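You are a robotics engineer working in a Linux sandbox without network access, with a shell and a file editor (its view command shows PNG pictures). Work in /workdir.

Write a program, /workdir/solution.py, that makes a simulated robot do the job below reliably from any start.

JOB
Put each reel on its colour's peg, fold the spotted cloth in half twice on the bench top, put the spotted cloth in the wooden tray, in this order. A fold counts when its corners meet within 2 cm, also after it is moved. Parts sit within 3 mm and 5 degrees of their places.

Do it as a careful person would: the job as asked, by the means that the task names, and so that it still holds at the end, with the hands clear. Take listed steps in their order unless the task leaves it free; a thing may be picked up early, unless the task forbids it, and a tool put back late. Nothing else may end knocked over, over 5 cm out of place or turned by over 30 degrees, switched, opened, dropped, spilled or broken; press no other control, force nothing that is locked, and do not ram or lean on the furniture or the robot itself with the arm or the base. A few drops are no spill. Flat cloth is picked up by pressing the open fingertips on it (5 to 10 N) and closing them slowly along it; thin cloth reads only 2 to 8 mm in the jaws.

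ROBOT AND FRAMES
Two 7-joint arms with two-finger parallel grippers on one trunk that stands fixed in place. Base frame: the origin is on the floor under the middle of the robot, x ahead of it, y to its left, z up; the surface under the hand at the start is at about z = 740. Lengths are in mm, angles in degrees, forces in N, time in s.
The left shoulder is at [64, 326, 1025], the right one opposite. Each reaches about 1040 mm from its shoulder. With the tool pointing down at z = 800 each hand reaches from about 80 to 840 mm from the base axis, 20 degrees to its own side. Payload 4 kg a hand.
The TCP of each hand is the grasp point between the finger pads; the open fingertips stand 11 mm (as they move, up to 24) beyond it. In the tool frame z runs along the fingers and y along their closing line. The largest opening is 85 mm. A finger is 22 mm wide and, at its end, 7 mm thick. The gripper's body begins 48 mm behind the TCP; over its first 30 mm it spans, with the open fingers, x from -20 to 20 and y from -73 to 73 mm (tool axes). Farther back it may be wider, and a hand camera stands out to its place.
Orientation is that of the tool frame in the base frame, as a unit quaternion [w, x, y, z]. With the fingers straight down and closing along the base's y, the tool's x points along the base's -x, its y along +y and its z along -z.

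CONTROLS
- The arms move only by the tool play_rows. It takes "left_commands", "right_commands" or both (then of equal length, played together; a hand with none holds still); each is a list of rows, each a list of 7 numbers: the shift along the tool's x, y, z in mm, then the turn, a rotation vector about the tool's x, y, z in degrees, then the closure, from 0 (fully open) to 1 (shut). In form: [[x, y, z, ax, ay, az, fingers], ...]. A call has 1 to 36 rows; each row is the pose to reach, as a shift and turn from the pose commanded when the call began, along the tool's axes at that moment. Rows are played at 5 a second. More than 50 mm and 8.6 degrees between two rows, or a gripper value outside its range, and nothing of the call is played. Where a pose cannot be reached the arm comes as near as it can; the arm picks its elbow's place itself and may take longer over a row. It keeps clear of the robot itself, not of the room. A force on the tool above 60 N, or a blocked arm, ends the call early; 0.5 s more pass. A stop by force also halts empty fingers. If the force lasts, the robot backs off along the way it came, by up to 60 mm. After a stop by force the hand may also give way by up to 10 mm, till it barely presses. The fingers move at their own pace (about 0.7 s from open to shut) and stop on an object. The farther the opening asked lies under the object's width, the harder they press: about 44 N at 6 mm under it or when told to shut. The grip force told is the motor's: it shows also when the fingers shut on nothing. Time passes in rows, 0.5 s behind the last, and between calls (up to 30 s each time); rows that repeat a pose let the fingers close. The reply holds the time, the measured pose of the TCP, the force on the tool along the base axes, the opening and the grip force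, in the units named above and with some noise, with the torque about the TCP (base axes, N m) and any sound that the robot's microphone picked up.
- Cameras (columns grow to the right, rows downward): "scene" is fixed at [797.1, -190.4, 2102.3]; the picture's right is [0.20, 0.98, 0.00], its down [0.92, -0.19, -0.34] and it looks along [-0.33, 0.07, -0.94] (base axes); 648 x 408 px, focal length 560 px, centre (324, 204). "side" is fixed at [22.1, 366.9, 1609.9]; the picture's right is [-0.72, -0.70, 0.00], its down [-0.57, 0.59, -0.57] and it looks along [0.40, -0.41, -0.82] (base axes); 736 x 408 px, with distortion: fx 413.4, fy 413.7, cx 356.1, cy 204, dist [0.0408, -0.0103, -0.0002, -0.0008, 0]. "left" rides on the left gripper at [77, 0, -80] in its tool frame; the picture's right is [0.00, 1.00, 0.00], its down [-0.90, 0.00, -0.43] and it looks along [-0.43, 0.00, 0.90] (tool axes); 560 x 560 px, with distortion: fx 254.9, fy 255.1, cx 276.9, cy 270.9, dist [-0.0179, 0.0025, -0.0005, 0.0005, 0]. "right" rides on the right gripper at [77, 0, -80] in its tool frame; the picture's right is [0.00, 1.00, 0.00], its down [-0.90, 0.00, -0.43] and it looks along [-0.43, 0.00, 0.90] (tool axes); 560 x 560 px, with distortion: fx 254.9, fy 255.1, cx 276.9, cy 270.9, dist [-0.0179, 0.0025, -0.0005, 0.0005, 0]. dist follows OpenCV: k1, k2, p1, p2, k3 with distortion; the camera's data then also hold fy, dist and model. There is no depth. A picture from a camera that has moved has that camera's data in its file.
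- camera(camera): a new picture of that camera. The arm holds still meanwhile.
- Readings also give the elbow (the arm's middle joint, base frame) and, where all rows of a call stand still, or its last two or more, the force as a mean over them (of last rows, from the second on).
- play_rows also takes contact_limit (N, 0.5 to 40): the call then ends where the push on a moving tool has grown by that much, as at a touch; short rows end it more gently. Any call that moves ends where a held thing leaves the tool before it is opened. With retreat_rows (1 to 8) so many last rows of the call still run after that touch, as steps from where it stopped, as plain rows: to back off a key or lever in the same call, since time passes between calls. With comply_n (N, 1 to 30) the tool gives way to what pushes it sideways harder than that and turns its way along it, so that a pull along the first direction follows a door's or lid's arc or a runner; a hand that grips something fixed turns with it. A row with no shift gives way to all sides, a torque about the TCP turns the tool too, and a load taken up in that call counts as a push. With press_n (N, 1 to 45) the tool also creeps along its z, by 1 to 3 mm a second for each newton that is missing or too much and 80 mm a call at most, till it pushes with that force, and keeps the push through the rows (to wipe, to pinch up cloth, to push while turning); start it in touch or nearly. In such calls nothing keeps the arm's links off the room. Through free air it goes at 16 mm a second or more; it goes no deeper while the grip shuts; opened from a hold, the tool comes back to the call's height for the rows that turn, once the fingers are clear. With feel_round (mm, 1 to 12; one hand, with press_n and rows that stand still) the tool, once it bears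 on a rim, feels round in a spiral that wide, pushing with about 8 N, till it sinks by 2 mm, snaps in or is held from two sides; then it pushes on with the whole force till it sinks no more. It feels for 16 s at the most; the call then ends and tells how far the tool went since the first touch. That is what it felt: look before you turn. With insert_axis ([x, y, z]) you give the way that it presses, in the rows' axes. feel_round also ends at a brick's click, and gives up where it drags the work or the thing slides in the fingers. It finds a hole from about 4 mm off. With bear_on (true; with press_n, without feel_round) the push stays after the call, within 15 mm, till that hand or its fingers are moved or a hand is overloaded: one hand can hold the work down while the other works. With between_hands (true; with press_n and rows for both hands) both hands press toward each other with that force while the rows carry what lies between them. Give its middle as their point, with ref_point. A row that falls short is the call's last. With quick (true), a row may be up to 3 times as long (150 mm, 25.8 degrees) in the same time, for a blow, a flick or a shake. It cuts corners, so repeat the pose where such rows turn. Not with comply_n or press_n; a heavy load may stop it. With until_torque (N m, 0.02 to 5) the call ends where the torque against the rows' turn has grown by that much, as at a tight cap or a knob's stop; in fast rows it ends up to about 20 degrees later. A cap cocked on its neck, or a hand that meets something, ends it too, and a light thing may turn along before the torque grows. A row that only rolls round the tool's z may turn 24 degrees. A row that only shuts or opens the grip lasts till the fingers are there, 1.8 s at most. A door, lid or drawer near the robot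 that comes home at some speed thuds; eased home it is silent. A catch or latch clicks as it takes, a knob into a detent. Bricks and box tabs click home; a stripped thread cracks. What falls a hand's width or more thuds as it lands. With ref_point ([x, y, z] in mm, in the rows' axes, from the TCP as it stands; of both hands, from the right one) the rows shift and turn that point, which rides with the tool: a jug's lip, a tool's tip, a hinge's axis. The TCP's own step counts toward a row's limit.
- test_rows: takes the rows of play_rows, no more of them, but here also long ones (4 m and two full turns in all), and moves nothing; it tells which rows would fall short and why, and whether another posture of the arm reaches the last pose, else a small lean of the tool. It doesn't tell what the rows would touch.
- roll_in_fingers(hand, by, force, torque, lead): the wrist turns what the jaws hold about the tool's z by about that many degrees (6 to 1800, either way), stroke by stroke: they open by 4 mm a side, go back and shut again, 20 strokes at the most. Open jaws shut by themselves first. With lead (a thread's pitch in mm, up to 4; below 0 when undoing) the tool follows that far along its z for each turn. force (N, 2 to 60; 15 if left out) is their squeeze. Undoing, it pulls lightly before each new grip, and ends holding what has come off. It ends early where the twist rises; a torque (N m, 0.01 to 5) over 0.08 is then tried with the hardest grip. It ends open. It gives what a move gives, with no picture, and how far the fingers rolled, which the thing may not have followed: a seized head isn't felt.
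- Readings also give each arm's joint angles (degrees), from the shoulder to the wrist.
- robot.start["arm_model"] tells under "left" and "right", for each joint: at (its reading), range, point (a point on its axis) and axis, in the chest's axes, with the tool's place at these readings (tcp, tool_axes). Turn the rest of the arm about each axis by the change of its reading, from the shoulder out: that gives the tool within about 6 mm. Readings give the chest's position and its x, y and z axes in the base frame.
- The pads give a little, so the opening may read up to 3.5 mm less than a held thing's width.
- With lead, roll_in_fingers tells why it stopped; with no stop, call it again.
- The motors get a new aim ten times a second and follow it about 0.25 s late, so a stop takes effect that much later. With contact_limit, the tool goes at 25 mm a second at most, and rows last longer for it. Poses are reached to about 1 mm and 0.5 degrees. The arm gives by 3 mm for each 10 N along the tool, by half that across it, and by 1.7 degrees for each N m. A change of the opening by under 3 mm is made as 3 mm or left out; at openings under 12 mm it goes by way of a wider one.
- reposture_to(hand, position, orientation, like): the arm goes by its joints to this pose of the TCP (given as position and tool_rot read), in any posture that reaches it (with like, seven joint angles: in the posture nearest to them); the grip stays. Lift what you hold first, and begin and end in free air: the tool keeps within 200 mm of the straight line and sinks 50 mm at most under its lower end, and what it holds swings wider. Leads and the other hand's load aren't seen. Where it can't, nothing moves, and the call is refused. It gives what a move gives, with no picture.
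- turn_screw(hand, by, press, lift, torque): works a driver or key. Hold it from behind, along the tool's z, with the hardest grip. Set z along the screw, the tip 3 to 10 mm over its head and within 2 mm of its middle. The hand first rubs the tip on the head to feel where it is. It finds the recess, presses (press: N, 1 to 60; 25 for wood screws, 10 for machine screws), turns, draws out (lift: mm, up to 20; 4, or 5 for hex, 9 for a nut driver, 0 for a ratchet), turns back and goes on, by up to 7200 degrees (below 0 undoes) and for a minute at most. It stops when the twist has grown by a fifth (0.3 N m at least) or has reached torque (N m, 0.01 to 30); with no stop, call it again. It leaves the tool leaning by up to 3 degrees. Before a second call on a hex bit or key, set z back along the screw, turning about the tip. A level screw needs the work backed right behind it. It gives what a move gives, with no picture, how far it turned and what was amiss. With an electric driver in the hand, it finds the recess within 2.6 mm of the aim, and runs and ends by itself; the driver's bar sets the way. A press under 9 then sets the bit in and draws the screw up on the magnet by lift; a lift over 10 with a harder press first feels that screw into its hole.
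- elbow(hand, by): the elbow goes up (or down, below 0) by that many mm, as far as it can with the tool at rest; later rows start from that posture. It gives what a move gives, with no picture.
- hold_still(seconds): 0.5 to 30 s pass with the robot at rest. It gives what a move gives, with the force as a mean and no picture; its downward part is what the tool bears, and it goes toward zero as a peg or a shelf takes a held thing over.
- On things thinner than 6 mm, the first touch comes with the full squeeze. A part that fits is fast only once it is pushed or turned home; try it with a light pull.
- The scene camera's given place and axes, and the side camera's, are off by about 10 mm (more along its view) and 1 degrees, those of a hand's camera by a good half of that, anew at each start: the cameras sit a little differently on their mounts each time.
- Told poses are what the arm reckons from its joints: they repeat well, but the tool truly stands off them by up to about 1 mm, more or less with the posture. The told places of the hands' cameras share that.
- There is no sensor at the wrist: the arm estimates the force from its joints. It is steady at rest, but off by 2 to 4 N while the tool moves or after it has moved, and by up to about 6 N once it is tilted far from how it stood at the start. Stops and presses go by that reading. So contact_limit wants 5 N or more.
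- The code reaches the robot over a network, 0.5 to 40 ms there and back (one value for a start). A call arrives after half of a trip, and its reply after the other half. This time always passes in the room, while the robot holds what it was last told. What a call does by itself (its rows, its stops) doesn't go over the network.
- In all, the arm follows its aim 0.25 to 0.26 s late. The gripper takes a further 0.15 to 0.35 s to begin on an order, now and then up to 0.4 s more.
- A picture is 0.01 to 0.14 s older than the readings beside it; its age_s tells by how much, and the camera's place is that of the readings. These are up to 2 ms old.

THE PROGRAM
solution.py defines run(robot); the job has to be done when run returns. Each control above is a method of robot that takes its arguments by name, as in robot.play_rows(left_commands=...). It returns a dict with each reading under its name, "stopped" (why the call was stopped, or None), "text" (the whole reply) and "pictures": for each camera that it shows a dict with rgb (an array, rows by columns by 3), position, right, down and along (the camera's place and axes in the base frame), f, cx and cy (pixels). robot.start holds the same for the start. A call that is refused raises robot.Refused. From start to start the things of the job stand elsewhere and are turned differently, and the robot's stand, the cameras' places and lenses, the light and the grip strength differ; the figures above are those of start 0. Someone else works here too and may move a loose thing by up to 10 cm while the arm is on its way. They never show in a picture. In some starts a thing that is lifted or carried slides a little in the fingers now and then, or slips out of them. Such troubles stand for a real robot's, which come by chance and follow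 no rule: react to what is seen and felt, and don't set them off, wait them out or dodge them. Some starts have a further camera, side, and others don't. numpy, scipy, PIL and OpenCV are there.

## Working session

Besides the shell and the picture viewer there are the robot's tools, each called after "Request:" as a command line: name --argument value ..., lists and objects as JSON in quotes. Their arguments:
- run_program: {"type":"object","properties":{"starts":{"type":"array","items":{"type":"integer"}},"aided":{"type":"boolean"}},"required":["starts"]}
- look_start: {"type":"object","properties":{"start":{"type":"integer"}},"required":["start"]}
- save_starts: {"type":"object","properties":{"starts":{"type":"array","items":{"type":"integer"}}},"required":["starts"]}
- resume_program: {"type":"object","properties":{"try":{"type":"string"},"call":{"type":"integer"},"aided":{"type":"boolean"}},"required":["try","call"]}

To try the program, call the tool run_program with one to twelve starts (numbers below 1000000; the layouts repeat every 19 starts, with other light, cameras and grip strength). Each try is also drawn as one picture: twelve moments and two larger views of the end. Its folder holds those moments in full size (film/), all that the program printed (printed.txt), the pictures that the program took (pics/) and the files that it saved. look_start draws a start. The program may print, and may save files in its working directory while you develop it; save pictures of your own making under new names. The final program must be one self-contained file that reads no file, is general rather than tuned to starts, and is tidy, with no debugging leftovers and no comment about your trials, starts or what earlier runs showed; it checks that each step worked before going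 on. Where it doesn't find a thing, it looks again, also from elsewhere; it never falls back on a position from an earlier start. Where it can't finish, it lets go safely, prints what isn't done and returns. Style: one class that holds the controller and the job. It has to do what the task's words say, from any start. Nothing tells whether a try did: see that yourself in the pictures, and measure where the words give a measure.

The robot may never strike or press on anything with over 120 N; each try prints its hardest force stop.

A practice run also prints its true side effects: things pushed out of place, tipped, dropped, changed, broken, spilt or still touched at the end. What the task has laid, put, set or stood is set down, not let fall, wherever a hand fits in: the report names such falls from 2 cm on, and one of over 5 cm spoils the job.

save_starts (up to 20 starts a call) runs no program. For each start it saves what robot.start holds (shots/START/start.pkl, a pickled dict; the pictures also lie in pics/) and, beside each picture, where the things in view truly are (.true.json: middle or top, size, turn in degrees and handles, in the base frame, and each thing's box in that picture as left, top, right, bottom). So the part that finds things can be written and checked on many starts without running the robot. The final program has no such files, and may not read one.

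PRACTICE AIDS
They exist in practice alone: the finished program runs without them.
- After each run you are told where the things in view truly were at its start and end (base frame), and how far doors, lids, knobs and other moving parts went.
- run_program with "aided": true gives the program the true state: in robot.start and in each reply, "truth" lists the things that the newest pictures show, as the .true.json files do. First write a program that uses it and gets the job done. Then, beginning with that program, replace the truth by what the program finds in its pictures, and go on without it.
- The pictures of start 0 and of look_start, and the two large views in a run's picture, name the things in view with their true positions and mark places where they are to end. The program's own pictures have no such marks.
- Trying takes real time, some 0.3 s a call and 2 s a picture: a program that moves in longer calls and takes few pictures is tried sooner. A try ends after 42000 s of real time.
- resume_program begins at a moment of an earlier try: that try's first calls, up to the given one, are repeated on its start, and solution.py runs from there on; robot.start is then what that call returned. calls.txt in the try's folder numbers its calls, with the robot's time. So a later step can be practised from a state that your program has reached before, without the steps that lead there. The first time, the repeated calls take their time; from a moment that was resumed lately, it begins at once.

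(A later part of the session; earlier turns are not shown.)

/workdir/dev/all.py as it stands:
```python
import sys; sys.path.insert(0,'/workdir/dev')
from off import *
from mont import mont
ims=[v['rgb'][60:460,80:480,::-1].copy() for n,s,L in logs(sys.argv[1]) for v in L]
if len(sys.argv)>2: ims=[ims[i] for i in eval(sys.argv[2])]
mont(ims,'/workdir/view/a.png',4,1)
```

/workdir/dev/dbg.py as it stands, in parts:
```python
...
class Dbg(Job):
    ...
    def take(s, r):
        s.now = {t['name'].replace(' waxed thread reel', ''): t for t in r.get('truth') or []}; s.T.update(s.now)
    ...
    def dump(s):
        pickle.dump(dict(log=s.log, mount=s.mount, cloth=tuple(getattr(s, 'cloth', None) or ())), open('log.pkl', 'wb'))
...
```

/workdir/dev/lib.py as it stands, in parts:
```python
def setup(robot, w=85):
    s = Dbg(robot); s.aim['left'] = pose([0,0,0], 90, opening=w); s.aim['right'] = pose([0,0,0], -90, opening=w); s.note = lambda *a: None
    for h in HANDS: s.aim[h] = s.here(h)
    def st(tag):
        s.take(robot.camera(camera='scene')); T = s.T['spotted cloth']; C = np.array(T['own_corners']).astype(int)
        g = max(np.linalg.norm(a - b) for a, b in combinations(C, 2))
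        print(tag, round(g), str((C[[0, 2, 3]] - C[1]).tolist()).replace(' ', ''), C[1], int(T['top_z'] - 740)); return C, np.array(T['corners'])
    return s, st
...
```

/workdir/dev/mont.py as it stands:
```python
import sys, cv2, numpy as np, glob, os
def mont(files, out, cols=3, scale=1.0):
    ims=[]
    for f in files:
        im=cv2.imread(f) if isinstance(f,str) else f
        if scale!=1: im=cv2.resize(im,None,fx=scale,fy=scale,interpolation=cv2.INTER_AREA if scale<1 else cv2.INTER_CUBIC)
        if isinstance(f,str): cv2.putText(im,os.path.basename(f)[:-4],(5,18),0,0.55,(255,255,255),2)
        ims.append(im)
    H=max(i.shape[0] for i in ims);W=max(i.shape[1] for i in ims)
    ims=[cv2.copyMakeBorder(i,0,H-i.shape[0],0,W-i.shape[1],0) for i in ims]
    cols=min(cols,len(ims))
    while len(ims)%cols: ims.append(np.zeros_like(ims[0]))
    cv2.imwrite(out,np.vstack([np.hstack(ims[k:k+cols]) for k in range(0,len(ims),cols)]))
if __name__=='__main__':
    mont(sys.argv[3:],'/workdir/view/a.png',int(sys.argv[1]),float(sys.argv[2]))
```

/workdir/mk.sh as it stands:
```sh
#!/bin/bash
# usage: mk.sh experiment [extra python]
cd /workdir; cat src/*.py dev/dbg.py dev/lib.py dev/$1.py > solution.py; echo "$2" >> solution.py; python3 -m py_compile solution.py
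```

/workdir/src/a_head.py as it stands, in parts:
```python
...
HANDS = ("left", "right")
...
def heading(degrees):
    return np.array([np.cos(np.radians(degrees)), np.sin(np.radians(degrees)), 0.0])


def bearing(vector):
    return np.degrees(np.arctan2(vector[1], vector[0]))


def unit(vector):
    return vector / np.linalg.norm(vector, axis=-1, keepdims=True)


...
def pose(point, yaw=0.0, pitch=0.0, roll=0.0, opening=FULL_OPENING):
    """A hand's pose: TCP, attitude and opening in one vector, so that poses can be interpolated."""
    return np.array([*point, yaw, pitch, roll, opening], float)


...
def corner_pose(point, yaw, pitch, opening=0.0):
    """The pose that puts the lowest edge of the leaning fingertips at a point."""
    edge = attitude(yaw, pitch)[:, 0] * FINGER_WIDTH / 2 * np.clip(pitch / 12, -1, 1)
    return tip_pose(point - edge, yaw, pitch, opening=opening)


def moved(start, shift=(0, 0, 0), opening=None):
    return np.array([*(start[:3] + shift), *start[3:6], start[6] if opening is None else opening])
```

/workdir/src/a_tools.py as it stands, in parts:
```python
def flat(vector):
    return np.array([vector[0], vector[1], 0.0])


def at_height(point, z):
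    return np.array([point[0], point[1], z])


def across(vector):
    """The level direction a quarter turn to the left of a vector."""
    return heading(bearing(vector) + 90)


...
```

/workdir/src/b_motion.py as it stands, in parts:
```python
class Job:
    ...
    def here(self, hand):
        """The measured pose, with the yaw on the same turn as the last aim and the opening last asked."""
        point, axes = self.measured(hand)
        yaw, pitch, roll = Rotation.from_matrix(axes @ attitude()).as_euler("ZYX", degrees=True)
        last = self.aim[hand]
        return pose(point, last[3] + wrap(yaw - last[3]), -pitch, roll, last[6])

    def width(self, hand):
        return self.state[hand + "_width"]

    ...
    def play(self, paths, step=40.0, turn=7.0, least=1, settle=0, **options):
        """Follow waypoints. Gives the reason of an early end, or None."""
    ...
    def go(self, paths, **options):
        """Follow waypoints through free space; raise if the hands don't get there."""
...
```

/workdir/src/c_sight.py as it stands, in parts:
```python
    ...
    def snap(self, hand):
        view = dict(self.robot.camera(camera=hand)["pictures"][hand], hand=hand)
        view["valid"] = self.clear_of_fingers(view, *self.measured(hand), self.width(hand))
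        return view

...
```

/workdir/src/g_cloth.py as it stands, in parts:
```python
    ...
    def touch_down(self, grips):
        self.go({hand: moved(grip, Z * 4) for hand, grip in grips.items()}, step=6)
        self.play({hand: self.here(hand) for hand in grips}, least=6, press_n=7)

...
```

Request:
resume_program --try "041_start3" --call 87 --aided true

```text
start 3: the program ran to its end; ended at 179 s after 25 calls; force stops 0; side effects: none; picture: runs/050_start3/film.png
truly, at the start (base frame, mm): red waxed thread reel middle [385.0, 145.0, 769.0], turned -90.0 degrees; yellow waxed thread reel middle [543.0, 57.0, 760.0], turned -76.0 degrees; blue waxed thread reel middle [217.0, 138.0, 754.0], turned -93.0 degrees; green waxed thread reel middle [313.0, 200.0, 760.0], turned -44.0 degrees; black waxed thread reel middle [444.0, 145.0, 769.0], turned -90.0 degrees; spotted cloth middle [462.0, -204.0, 741.0], its own corners [[321.0, -5.0, 741.0], [295.0, -366.0, 741.0], [594.0, -396.0, 741.0], [620.0, -35.0, 742.0]], 100% lying open; bench top top [585.0, -255.0, 740.0], turned -90.0 degrees; sewing tray top [384.0, -513.0, 745.0], turned -85.0 degrees; reel stand middle [385.0, 60.0, 771.0], turned -90.0 degrees; reel board middle [385.0, 100.0, 747.0], turned -90.0 degrees; wooden tray middle [384.0, -513.0, 752.0], turned -85.0 degrees
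truly, at the end (base frame, mm): red waxed thread reel middle [385.0, 145.0, 769.0], turned -90.0 degrees; yellow waxed thread reel middle [543.0, 57.0, 760.0], turned -76.0 degrees; blue waxed thread reel middle [217.0, 138.0, 754.0], turned -93.0 degrees; green waxed thread reel middle [313.0, 200.0, 760.0], turned -44.0 degrees; black waxed thread reel middle [444.0, 145.0, 769.0], turned -90.0 degrees; spotted cloth middle [410.0, -106.0, 744.0], its own corners [[495.0, -24.0, 741.0], [495.0, -29.0, 743.0], [491.0, -37.0, 744.0], [468.0, -22.0, 754.0]], 27% lying open; bench top top [585.0, -255.0, 740.0], turned -90.0 degrees; sewing tray top [384.0, -513.0, 745.0], turned -85.0 degrees; reel stand middle [385.0, 60.0, 771.0], turned -90.0 degrees; reel board middle [385.0, 100.0, 747.0], turned -90.0 degrees
start 32 [[-1,5,-2],[0,-7,1],[-30,3,5]] [459 -22 743] 22
far finger lower by -1.4397321569330235
pressed 32 [[-1,5,-2],[0,-7,1],[-30,3,5]] [459 -22 743] 22
closed 40 [[-1,6,-2],[-16,-4,1],[-33,2,22]] [475 -24 743] 25
up 31 [[0,6,-2],[-3,-8,1],[-29,6,10]] [483 -26 743] 23
far finger lower by -1.177962673854292
pressed 31 [[0,6,-2],[-3,-7,1],[-29,6,10]] [483 -26 743] 23
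closed 34 [[0,6,-2],[-9,-6,1],[-27,5,19]] [488 -27 743] 23
up 30 [[0,5,-2],[-4,-8,1],[-27,7,11]] [495 -29 743] 23
```

```bash
cd /workdir && python3 dev/all.py '050*'
```

```text
(no output)
```

View /workdir/view/a.png

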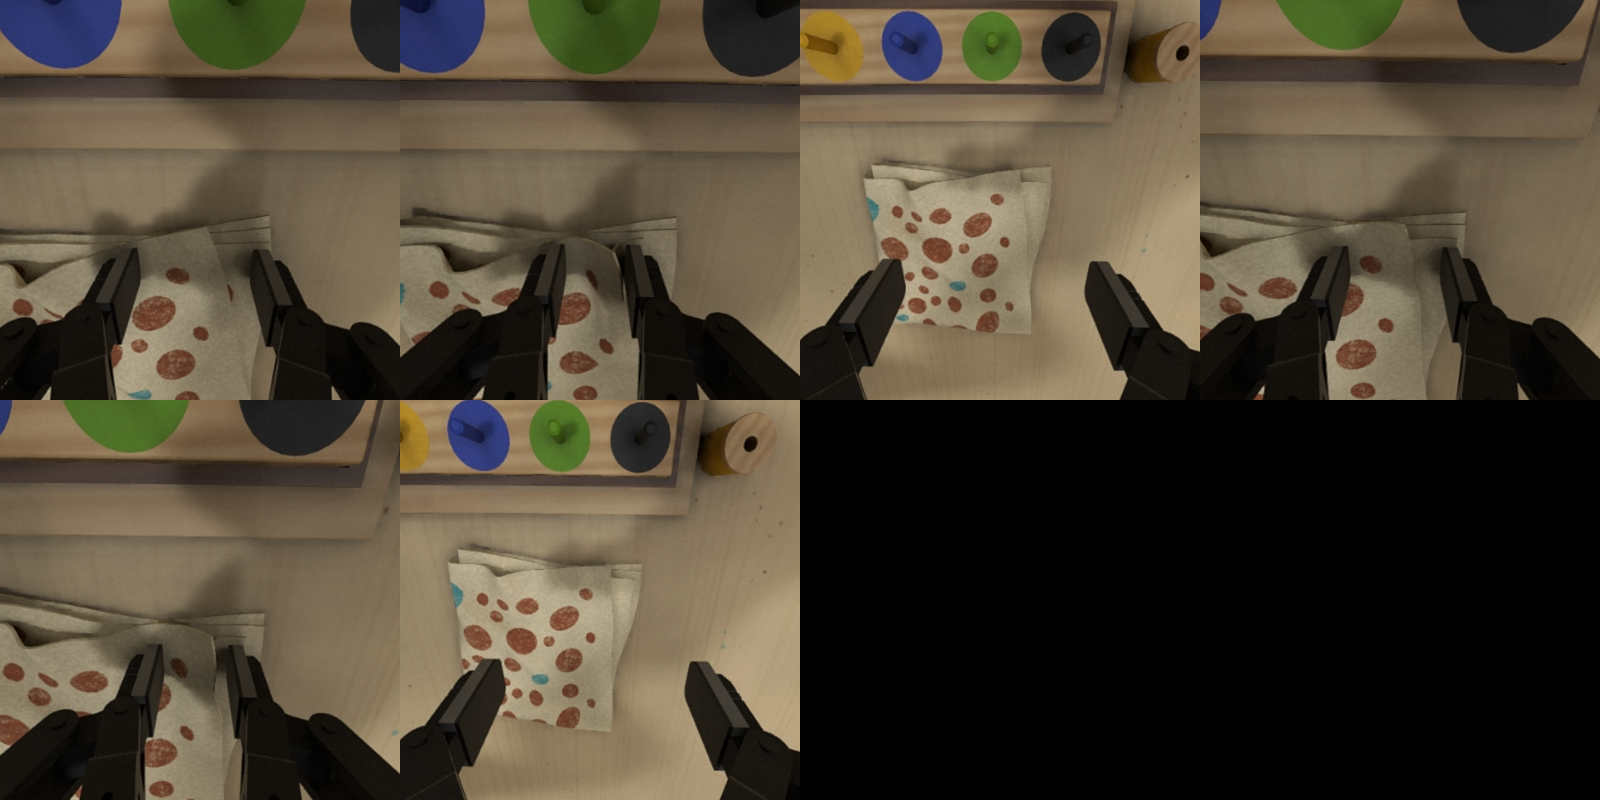

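```bash
cd /workdir && cat >> dev/lib.py <<'EOF'
def grab(s, grips):
    s.go({h: [moved(g, Z * 90), moved(g, Z * 22)] for h, g in grips.items()}, settle=1)
    s.touch_down(grips)
    s.play({hand: moved(s.here(hand), opening=0) for hand in grips}, least=5, press_n=7)
    for _ in range(3):
        s.go({hand: moved(s.here(hand), Z * 2, 0) for hand in grips}, settle=3)
        if min(s.state[hand + "_grip_force"] for hand in grips) > 9: break
def truth(s):
    s.take(s.robot.camera(camera='scene')); T = s.T['spotted cloth']; return np.array(T['own_corners']), np.array(T['corners'])
def I(a): return str(np.array(a).round().astype(int).tolist()).replace(' ', '')
EOF
cat > dev/x_g.py <<'EOF'
# angle of the wrist's lean from ahead, W, point (back, inward) from corner 2, tilt
G = [(45, 36, 17, 17, 25), (45, 50, 23, 23, 25), (45, 36, 22, 22, 10), (0, 40, 10, 24, 30), (90, 44, 32, 3, 30), (30, 40, 17, 21, 30)]
def run(robot):
    s, st = setup(robot)
    s.go({'right': pose([400, -600, 1000], -90)})
    for ang, W, back, inw, tilt in G:
        C, B = truth(s); ahead = unit(flat(C[2] - C[1])); left = across(ahead)
        p = at_height(C[2] - ahead * back - left * inw, 740)
        g = corner_pose(p, bearing(ahead) + ang, -tilt, W)
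        grab(s, {'left': g}); low = s.here('left')
        s.go({'left': moved(low, Z * 40)}, step=10, settle=1); D, _ = truth(s); w = s.width('left'); s.snap('left')
        s.go({'left': moved(low, Z * 1)}, step=10, settle=1)
        s.go({'left': moved(low, Z * 1, 50)}, least=4, settle=1)
        s.go({'left': moved(low, Z * 60, 50)}, step=15); E, _ = truth(s); s.snap('left')
        print((ang, W, back, inw, tilt), w, 'up', I(D[2:] - C[2]), 'after', I(E[2:] - C[2]), I(E[3] - E[2]), I(E[1] - C[1]))
    s.dump()
EOF
./mk.sh x_g
```

```text
(no output)
```

Request:
resume_program --try "039_start3" --call 68 --aided true

```text
start 3: the program crashed; ended at 186 s after 48 calls; force stops 0; side effects: none; picture: runs/051_start3/film.png
truly, at the start (base frame, mm): red waxed thread reel middle [385.0, 145.0, 769.0], turned -90.0 degrees; yellow waxed thread reel middle [543.0, 57.0, 760.0], turned -76.0 degrees; blue waxed thread reel middle [217.0, 138.0, 754.0], turned -93.0 degrees; green waxed thread reel middle [313.0, 200.0, 760.0], turned -44.0 degrees; black waxed thread reel middle [444.0, 145.0, 769.0], turned -90.0 degrees; spotted cloth middle [462.0, -204.0, 741.0], its own corners [[321.0, -5.0, 741.0], [295.0, -366.0, 741.0], [594.0, -396.0, 741.0], [620.0, -35.0, 742.0]], 100% lying open; bench top top [585.0, -255.0, 740.0], turned -90.0 degrees; sewing tray top [384.0, -513.0, 745.0], turned -85.0 degrees; reel stand middle [385.0, 60.0, 771.0], turned -90.0 degrees; reel board middle [385.0, 100.0, 747.0], turned -90.0 degrees; wooden tray middle [384.0, -513.0, 752.0], turned -85.0 degrees
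truly, at the end (base frame, mm): red waxed thread reel middle [385.0, 145.0, 769.0], turned -90.0 degrees; blue waxed thread reel middle [217.0, 138.0, 754.0], turned -93.0 degrees; green waxed thread reel middle [313.0, 200.0, 760.0], turned -44.0 degrees; black waxed thread reel middle [444.0, 145.0, 769.0], turned -90.0 degrees; spotted cloth middle [437.0, -248.0, 744.0], its own corners [[303.0, -142.0, 742.0], [298.0, -154.0, 741.0], [572.0, -166.0, 756.0], [560.0, -170.0, 763.0]], 48% lying open; bench top top [585.0, -255.0, 740.0], turned -90.0 degrees; sewing tray top [384.0, -513.0, 745.0], turned -85.0 degrees; wooden tray middle [384.0, -513.0, 752.0], turned -85.0 degrees; reel stand middle [385.0, 60.0, 771.0], turned -90.0 degrees; teal t-shirt middle [579.0, -746.0, 772.0], its own corners (two of the hem, then the upper outer ends) [[492.0, -753.0, 742.0], [564.0, -741.0, 741.0], [624.0, -844.0, 741.0], [520.0, -670.0, 741.0]], the middle of its top edge [666.0, -769.0, 742.0], 21% lying open; reel board middle [385.0, 100.0, 747.0], turned -90.0 degrees
(45, 36, 17, 17, 25) 3.0 up [[-1,-4,43],[-14,-3,46]] after [[7,-3,6],[2,-9,13]] [-5,-6,7] [16,8,0]
(45, 50, 23, 23, 25) 3.7 up [[-9,1,34],[-3,-10,38]] after [[-1,-2,9],[-7,-6,15]] [-6,-4,6] [15,7,0]
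(45, 36, 22, 22, 10) 3.3 up [[-10,-1,42],[-9,-10,44]] after [[0,6,0],[-12,2,7]] [-12,-4,7] [2,0,0]
Traceback (most recent call last):
  File "solution.py", line 1230, in run
    grab(s, {'left': g}); low = s.here('left')
    ~~~~^^^^^^^^^^^^^^^^
  File "solution.py", line 1212, in grab
    s.go({h: [moved(g, Z * 90), moved(g, Z * 22)] for h, g in grips.items()}, settle=1)
    ~~~~^^^^^^^^^^^^^^^^^^^^^^^^^^^^^^^^^^^^^^^^^^^^^^^^^^^^^^^^^^^^^^^^^^^^^^^^^^^^^^^
  File "solution.py", line 363, in go
    raise self.Trouble(f"a move ended early ({stop})")
<run_path>.Job.Trouble: a move ended early (out of reach)
```

```bash
cd /workdir && python3 dev/all.py '051*'
```

```text
Traceback (most recent call last):
  File "/workdir/dev/all.py", line 6, in <module>
    mont(ims,'/workdir/view/a.png',4,1)
    ~~~~^^^^^^^^^^^^^^^^^^^^^^^^^^^^^^^
  File "/workdir/dev/mont.py", line 9, in mont
    H=max(i.shape[0] for i in ims);W=max(i.shape[1] for i in ims)
ValueError: max() iterable argument is empty
```

View /workdir/view/a.png

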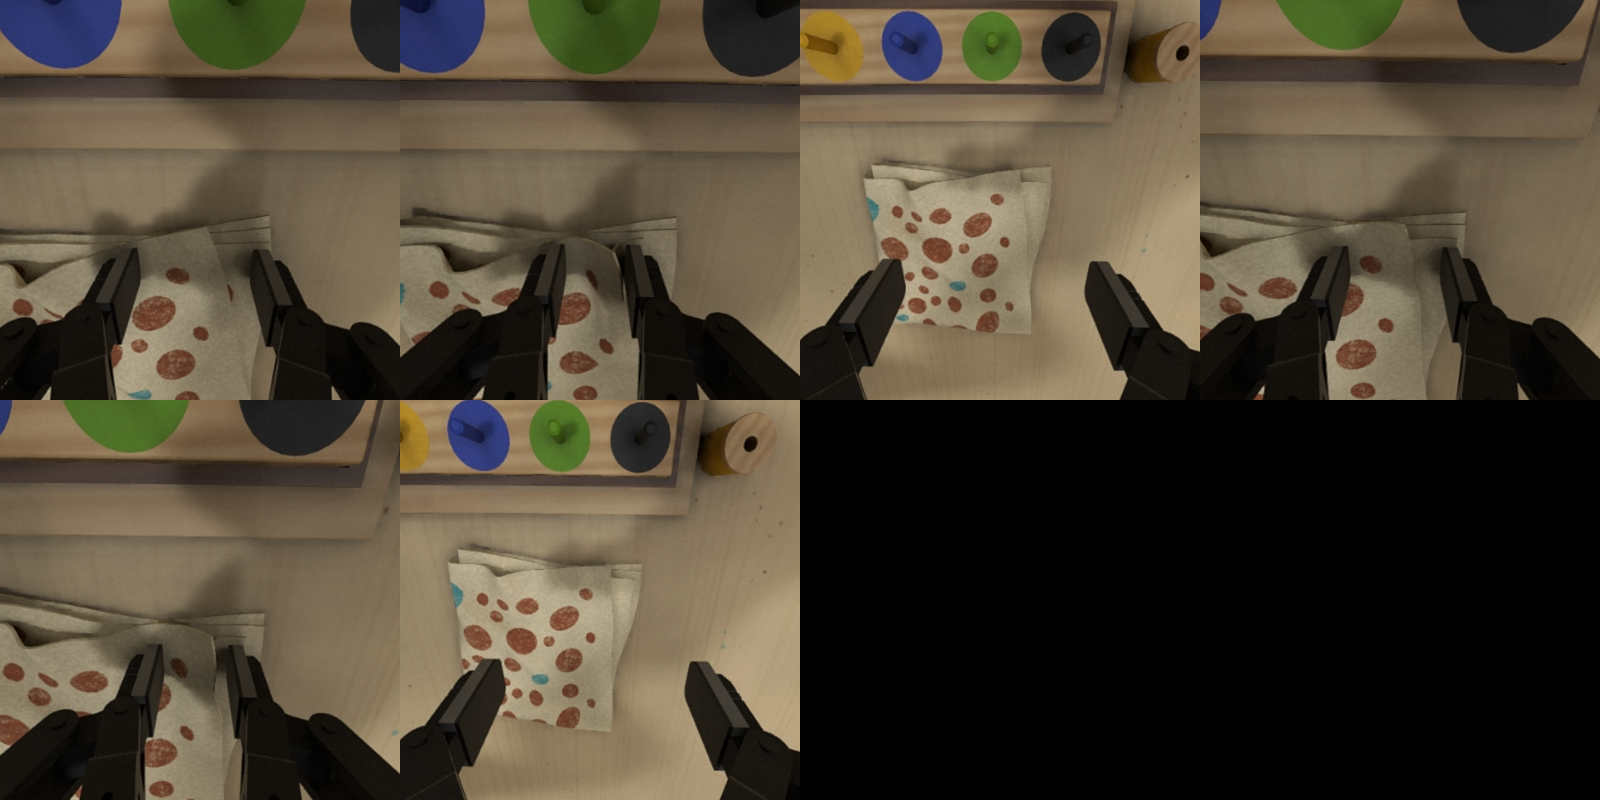

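```bash
cd /workdir && cat > dev/x_s.py <<'EOF'
P = dict(W=38, IN=19, T=15, RT=15)
def run(robot):
    s, st = setup(robot); globals().update(P)
    try:
        C, B = truth(s); ahead = unit(flat(C[2] - C[1])); left = across(ahead); yaw0 = bearing(ahead)
        a = at_height(C[2] - (ahead + left) * IN, 740); b = at_height(a + left * (flat(B[2] - a) @ left + IN), 740); print(a, b)
        half = np.linalg.norm(a - b) / 2
        def both(m, yaw, w=0): return {'left': corner_pose(m + half * heading(yaw + 90), yaw + 45, -T, w), 'right': corner_pose(m - half * heading(yaw + 90), yaw - 225, RT, w)}
        def follow(way, **k): s.go({h: [both(*p)[h] for p in way] for h in HANDS}, **k)
        def rep(tag): D, _ = truth(s); print(tag, I(D - [0, 0, 740]), s.width('left'), s.width('right')); return D
        m = (a + b) / 2
        s.go({'right': moved(both(m, yaw0, W)['right'], Z * 150)})
        grab(s, both(m, yaw0, W)); rep('pinched')
        start = np.array([520, -42 - half, 740.])
        follow([(m + Z * 30, yaw0), (m + Z * 130 - X * 40, yaw0), (start + Z * 315, 0)], step=20, settle=4); rep('hang'); s.snap('left'); s.snap('right')
    finally: s.dump()
EOF
./mk.sh x_s
```

```text
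(no output)
```

Request:
resume_program --try "039_start3" --call 68 --aided true

```text
start 3: the program ran to its end; ended at 141 s after 12 calls; force stops 0; side effects: cover cloth is still touched; picture: runs/052_start3/film.png
truly, at the start (base frame, mm): red waxed thread reel middle [385.0, 145.0, 769.0], turned -90.0 degrees; yellow waxed thread reel middle [543.0, 57.0, 760.0], turned -76.0 degrees; blue waxed thread reel middle [217.0, 138.0, 754.0], turned -93.0 degrees; green waxed thread reel middle [313.0, 200.0, 760.0], turned -44.0 degrees; black waxed thread reel middle [444.0, 145.0, 769.0], turned -90.0 degrees; spotted cloth middle [462.0, -204.0, 741.0], its own corners [[321.0, -5.0, 741.0], [295.0, -366.0, 741.0], [594.0, -396.0, 741.0], [620.0, -35.0, 742.0]], 100% lying open; bench top top [585.0, -255.0, 740.0], turned -90.0 degrees; sewing tray top [384.0, -513.0, 745.0], turned -85.0 degrees; reel stand middle [385.0, 60.0, 771.0], turned -90.0 degrees; reel board middle [385.0, 100.0, 747.0], turned -90.0 degrees; wooden tray middle [384.0, -513.0, 752.0], turned -85.0 degrees
truly, at the end (base frame, mm): red waxed thread reel middle [385.0, 145.0, 769.0], turned -90.0 degrees; yellow waxed thread reel middle [543.0, 57.0, 760.0], turned -76.0 degrees; blue waxed thread reel middle [217.0, 138.0, 754.0], turned -93.0 degrees; green waxed thread reel middle [313.0, 200.0, 760.0], turned -44.0 degrees; black waxed thread reel middle [444.0, 145.0, 769.0], turned -90.0 degrees; spotted cloth middle [500.0, -163.0, 917.0], its own corners [[522.0, -184.0, 769.0], [502.0, -193.0, 741.0], [528.0, -211.0, 909.0], [512.0, -118.0, 937.0]], 13% lying open; bench top top [585.0, -255.0, 740.0], turned -90.0 degrees; sewing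 tray top [384.0, -513.0, 745.0], turned -85.0 degrees; reel stand middle [385.0, 60.0, 771.0], turned -90.0 degrees; reel board middle [385.0, 100.0, 747.0], turned -90.0 degrees
[ 547.1 -186.1  740. ] [ 548.  -324.1  740. ]
pinched [[275,-162,3],[282,-168,1],[572,-186,1],[567,-186,3]] 0.0 3.0
hang [[523,-182,29],[502,-193,1],[527,-210,168],[513,-117,197]] 0.0 3.0
```

```bash
cd /workdir && python3 - <<'EOF'
t=open('dev/lib.py').read()
t=t.replace("def grab(s, grips):","def grab(s, grips, shift={}):").replace("s.play({hand: moved(s.here(hand), opening=0) for hand in grips}, least=5, press_n=7)","s.play({hand: moved(s.here(hand), shift.get(hand, 0), opening=0) for hand in grips}, least=6, press_n=7)")
open('dev/lib.py','w').write(t)
t=open('dev/x_s.py').read()
t=t.replace("grab(s, both(m, yaw0, W)); rep('pinched')","d = W / 2 * 0.707; grab(s, both(m, yaw0, W), {'left': -left * d, 'right': left * d}); half -= d; rep('pinched'); s.snap('left')")
open('dev/x_s.py','w').write(t)
EOF
./mk.sh x_s
```

```text
(no output)
```

Request:
resume_program --try "039_start3" --call 68 --aided true

```text
start 3: the program ran to its end; ended at 143 s after 15 calls; force stops 0; side effects: cover cloth is still touched; picture: runs/053_start3/film.png
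truly, at the start (base frame, mm): red waxed thread reel middle [385.0, 145.0, 769.0], turned -90.0 degrees; yellow waxed thread reel middle [543.0, 57.0, 760.0], turned -76.0 degrees; blue waxed thread reel middle [217.0, 138.0, 754.0], turned -93.0 degrees; green waxed thread reel middle [313.0, 200.0, 760.0], turned -44.0 degrees; black waxed thread reel middle [444.0, 145.0, 769.0], turned -90.0 degrees; spotted cloth middle [462.0, -204.0, 741.0], its own corners [[321.0, -5.0, 741.0], [295.0, -366.0, 741.0], [594.0, -396.0, 741.0], [620.0, -35.0, 742.0]], 100% lying open; bench top top [585.0, -255.0, 740.0], turned -90.0 degrees; sewing tray top [384.0, -513.0, 745.0], turned -85.0 degrees; reel stand middle [385.0, 60.0, 771.0], turned -90.0 degrees; reel board middle [385.0, 100.0, 747.0], turned -90.0 degrees; wooden tray middle [384.0, -513.0, 752.0], turned -85.0 degrees
truly, at the end (base frame, mm): red waxed thread reel middle [385.0, 145.0, 769.0], turned -90.0 degrees; yellow waxed thread reel middle [543.0, 57.0, 760.0], turned -76.0 degrees; blue waxed thread reel middle [217.0, 138.0, 754.0], turned -93.0 degrees; green waxed thread reel middle [313.0, 200.0, 760.0], turned -44.0 degrees; black waxed thread reel middle [444.0, 145.0, 769.0], turned -90.0 degrees; spotted cloth middle [504.0, -136.0, 919.0], its own corners [[544.0, -144.0, 773.0], [514.0, -180.0, 741.0], [550.0, -179.0, 915.0], [516.0, -100.0, 935.0]], 12% lying open; bench top top [585.0, -255.0, 740.0], turned -90.0 degrees; sewing tray top [384.0, -513.0, 745.0], turned -85.0 degrees; reel stand middle [385.0, 60.0, 771.0], turned -90.0 degrees; reel board middle [385.0, 100.0, 747.0], turned -90.0 degrees
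[ 547.1 -186.1  740. ] [ 548.  -324.1  740. ]
pinched [[276,-164,3],[284,-170,1],[566,-181,4],[559,-189,13]] 1.1 2.2
hang [[543,-143,33],[514,-180,1],[551,-180,176],[515,-102,195]] 0.0 2.2
```

```bash
cd /workdir && python3 dev/all.py '05[23]*'
```

```text
(no output)
```

View /workdir/view/a.png

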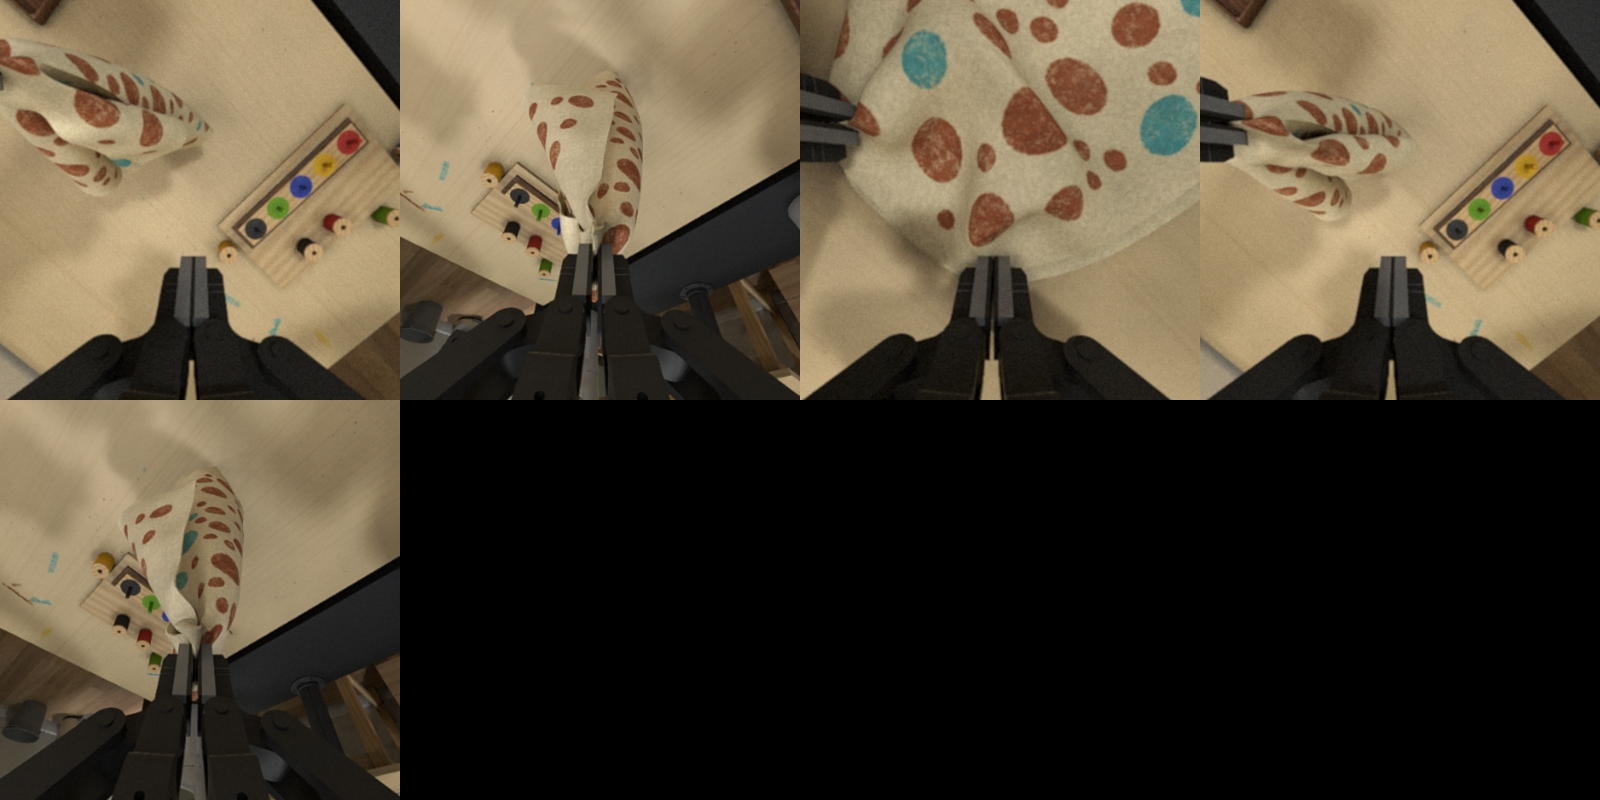

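```bash
cd /workdir && cat > dev/x_g.py <<'EOF'
# W, outer finger from the end, inset left, tilt left, inset right, tilt right
G = [(44, 10, 3, 30, -4, 12), (56, 10, 3, 30, -4, 12), (44, 5, 8, 20, 5, 20), (44, 16, 1, 20, 0, 20), (36, 10, 1, 20, 0, 20)]
def run(robot):
    s, st = setup(robot)
    try:
      for W, back, inl, tl, inr, tr in G:
        C, B = truth(s); ahead = unit(flat(C[2] - C[1])); left = across(ahead); yaw = bearing(left)
        a = at_height(C[2] - ahead * (back + W / 2) - left * inl, 740)
        b = a + left * (flat(min(B, key=lambda p: p @ (left - ahead)) - a) @ left + inr)
        grab(s, {'left': corner_pose(a, yaw, -tl, W), 'right': corner_pose(b, yaw - 180, -tr, W)}); low = {h: s.here(h) for h in HANDS}
        def mv(z, w, **k): s.go({h: moved(low[h], Z * z, w) for h in HANDS}, **k)
        mv(45, 0, step=10, settle=1); D, _ = truth(s); w = s.width('left'), s.width('right'); s.snap('left')
        mv(1, 0, step=10, settle=1); mv(1, 50, least=4, settle=1); mv(60, 50, step=15); E, _ = truth(s); s.snap('left')
        print((W, back, inl, tl, inr, tr), w, 'up', I(D[2:] - C[2]), 'after', I(E[2:] - C[2]), I(E[3] - E[2]), I(E[1] - C[1]))
    finally: s.dump()
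EOF
./mk.sh x_g
```

```text
(no output)
```

Request:
resume_program --try "039_start3" --call 68 --aided true

```text
start 3: the program ran to its end; ended at 240 s after 76 calls; force stops 0; side effects: none; picture: runs/054_start3/film.png
truly, at the start (base frame, mm): red waxed thread reel middle [385.0, 145.0, 769.0], turned -90.0 degrees; yellow waxed thread reel middle [543.0, 57.0, 760.0], turned -76.0 degrees; blue waxed thread reel middle [217.0, 138.0, 754.0], turned -93.0 degrees; green waxed thread reel middle [313.0, 200.0, 760.0], turned -44.0 degrees; black waxed thread reel middle [444.0, 145.0, 769.0], turned -90.0 degrees; spotted cloth middle [462.0, -204.0, 741.0], its own corners [[321.0, -5.0, 741.0], [295.0, -366.0, 741.0], [594.0, -396.0, 741.0], [620.0, -35.0, 742.0]], 100% lying open; bench top top [585.0, -255.0, 740.0], turned -90.0 degrees; sewing tray top [384.0, -513.0, 745.0], turned -85.0 degrees; reel stand middle [385.0, 60.0, 771.0], turned -90.0 degrees; reel board middle [385.0, 100.0, 747.0], turned -90.0 degrees; wooden tray middle [384.0, -513.0, 752.0], turned -85.0 degrees
truly, at the end (base frame, mm): red waxed thread reel middle [385.0, 145.0, 769.0], turned -90.0 degrees; blue waxed thread reel middle [217.0, 138.0, 754.0], turned -93.0 degrees; green waxed thread reel middle [313.0, 200.0, 760.0], turned -44.0 degrees; black waxed thread reel middle [444.0, 145.0, 769.0], turned -90.0 degrees; spotted cloth middle [444.0, -246.0, 747.0], its own corners [[357.0, -125.0, 741.0], [312.0, -167.0, 741.0], [488.0, -169.0, 741.0], [505.0, -170.0, 741.0]], 39% lying open; bench top top [585.0, -255.0, 740.0], turned -90.0 degrees; sewing tray top [384.0, -513.0, 745.0], turned -85.0 degrees; wooden tray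 middle [384.0, -513.0, 752.0], turned -85.0 degrees; reel stand middle [385.0, 60.0, 771.0], turned -90.0 degrees; reel board middle [385.0, 100.0, 747.0], turned -90.0 degrees; teal t-shirt middle [579.0, -746.0, 772.0], its own corners (two of the hem, then the upper outer ends) [[492.0, -753.0, 742.0], [564.0, -741.0, 741.0], [624.0, -844.0, 741.0], [520.0, -670.0, 741.0]], the middle of its top edge [666.0, -769.0, 742.0], 21% lying open
(44, 10, 3, 30, -4, 12) (3.7, 3.7) up [[-32,-5,29],[-31,-4,44]] after [[-47,-5,0],[-3,-4,0]] [44,1,0] [21,1,0]
(56, 10, 3, 30, -4, 12) (3.7, 3.7) up [[12,5,0],[6,0,2]] after [[13,13,0],[36,9,1]] [23,-4,1] [23,13,0]
(44, 5, 8, 20, 5, 20) (3.3, 3.0) up [[-23,-6,32],[-24,-13,8]] after [[-47,-14,0],[-34,-28,0]] [13,-14,0] [-1,-1,0]
(44, 16, 1, 20, 0, 20) (4.8, 3.7) up [[-7,-1,0],[2,-12,0]] after [[0,3,1],[7,-9,0]] [7,-12,-1] [10,-9,0]
(36, 10, 1, 20, 0, 20) (3.7, 3.0) up [[-12,-2,-1],[-1,-11,-1]] after [[3,1,-1],[20,0,-1]] [17,-1,0] [-6,-2,0]
```

```bash
cd /workdir && python3 dev/all.py '054*'
```

```text
(no output)
```

View /workdir/view/a.png

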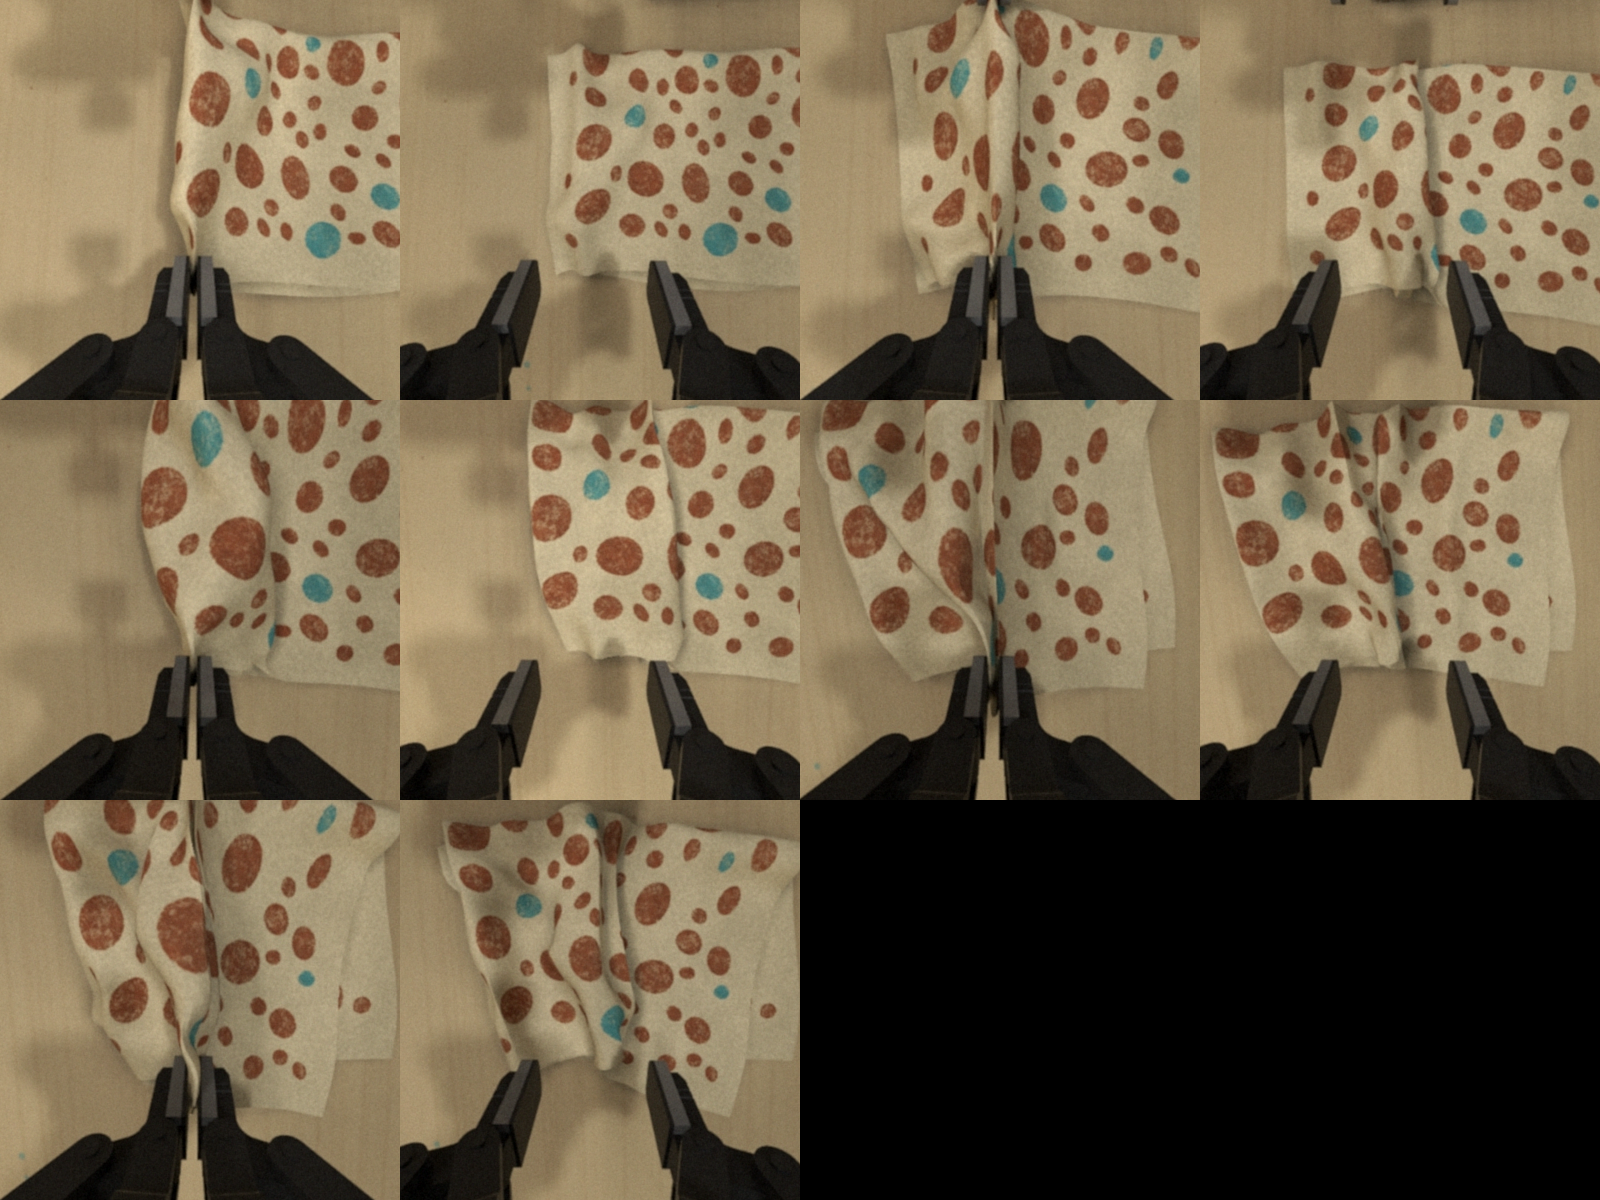

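```bash
cd /workdir && cat > dev/x_s.py <<'EOF'
P = dict(W=40, IN=19, T=22, RT=15)
def run(robot):
    s, st = setup(robot); globals().update(P)
    try:
        C, B = truth(s); ahead = unit(flat(C[2] - C[1])); left = across(ahead); yaw0 = bearing(ahead)
        def rep(tag): D, B = truth(s); print(tag, I(D - [0, 0, 740]), s.width('left'), s.width('right')); return D, B
        def L(p, yaw, w=0): return corner_pose(p, yaw + 45, -T, w)
        def R(p, yaw, w=0): return corner_pose(p, yaw - 225, RT, w)
        a = at_height(C[2] - (ahead + left) * IN, 740)
        s.go({'right': R(a - left * 200 + Z * 150, yaw0)})
        grab(s, {'left': L(a, yaw0, W)}); C, B = rep('left'); s.snap('left')
        b = at_height(max(B, key=lambda p: p @ (ahead - left)) - (ahead - left) * IN, 740); print(a, b)
        d = left * W / 2 * 0.707
        grab(s, {'right': R(b, yaw0, W)}, {'right': d}); b = b + d; rep('right'); s.snap('left')
        half = np.linalg.norm(a - b) / 2; m = (a + b) / 2; yaw0 = bearing(a - b) - 90; print(half, yaw0)
        def both(m, yaw): return {'left': L(m + half * heading(yaw + 90), yaw), 'right': R(m - half * heading(yaw + 90), yaw)}
        def follow(way, **k): s.go({h: [both(*p)[h] for p in way] for h in HANDS}, **k)
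        start = np.array([500, -45 - half, 740.])
        follow([(m + Z * 30, yaw0), (m + Z * 130 - X * 50 + Y * 40, yaw0), (start + Z * 315, 0)], step=20, settle=4); rep('hang'); s.snap('left'); s.snap('right')
    finally: s.dump()
EOF
./mk.sh x_s
```

```text
(no output)
```

Request:
resume_program --try "039_start3" --call 68 --aided true

```text
start 3: the program ran to its end; ended at 151 s after 22 calls; force stops 0; side effects: cover cloth is still touched; picture: runs/055_start3/film.png
truly, at the start (base frame, mm): red waxed thread reel middle [385.0, 145.0, 769.0], turned -90.0 degrees; yellow waxed thread reel middle [543.0, 57.0, 760.0], turned -76.0 degrees; blue waxed thread reel middle [217.0, 138.0, 754.0], turned -93.0 degrees; green waxed thread reel middle [313.0, 200.0, 760.0], turned -44.0 degrees; black waxed thread reel middle [444.0, 145.0, 769.0], turned -90.0 degrees; spotted cloth middle [462.0, -204.0, 741.0], its own corners [[321.0, -5.0, 741.0], [295.0, -366.0, 741.0], [594.0, -396.0, 741.0], [620.0, -35.0, 742.0]], 100% lying open; bench top top [585.0, -255.0, 740.0], turned -90.0 degrees; sewing tray top [384.0, -513.0, 745.0], turned -85.0 degrees; reel stand middle [385.0, 60.0, 771.0], turned -90.0 degrees; reel board middle [385.0, 100.0, 747.0], turned -90.0 degrees; wooden tray middle [384.0, -513.0, 752.0], turned -85.0 degrees
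truly, at the end (base frame, mm): red waxed thread reel middle [385.0, 145.0, 769.0], turned -90.0 degrees; yellow waxed thread reel middle [543.0, 57.0, 760.0], turned -76.0 degrees; blue waxed thread reel middle [217.0, 138.0, 754.0], turned -93.0 degrees; green waxed thread reel middle [313.0, 200.0, 760.0], turned -44.0 degrees; black waxed thread reel middle [444.0, 145.0, 769.0], turned -90.0 degrees; spotted cloth middle [474.0, -118.0, 929.0], its own corners [[485.0, -27.0, 787.0], [443.0, -103.0, 752.0], [514.0, -173.0, 949.0], [494.0, -40.0, 1029.0]], 12% lying open; bench top top [585.0, -255.0, 740.0], turned -90.0 degrees; sewing tray top [384.0, -513.0, 745.0], turned -85.0 degrees; reel stand middle [385.0, 60.0, 771.0], turned -90.0 degrees; reel board middle [385.0, 100.0, 747.0], turned -90.0 degrees
left [[273,-154,3],[278,-162,1],[567,-173,6],[550,-170,10]] 1.5 0.0
[ 547.1 -186.1  740. ] [ 556.9 -308.1  740. ]
right [[273,-167,3],[279,-174,1],[567,-173,5],[551,-170,11]] 1.5 4.4
54.146142870279725 5.114340028513993
hang [[484,-28,47],[443,-104,12],[513,-174,210],[494,-40,289]] 1.5 4.1
```

```bash
cd /workdir && python3 dev/all.py '055*'; tail -4 runs/055*/calls.txt
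```

```text
87 150.8 s play_rows
88 150.8 s camera
89 150.8 s camera
90 150.9 s camera
```

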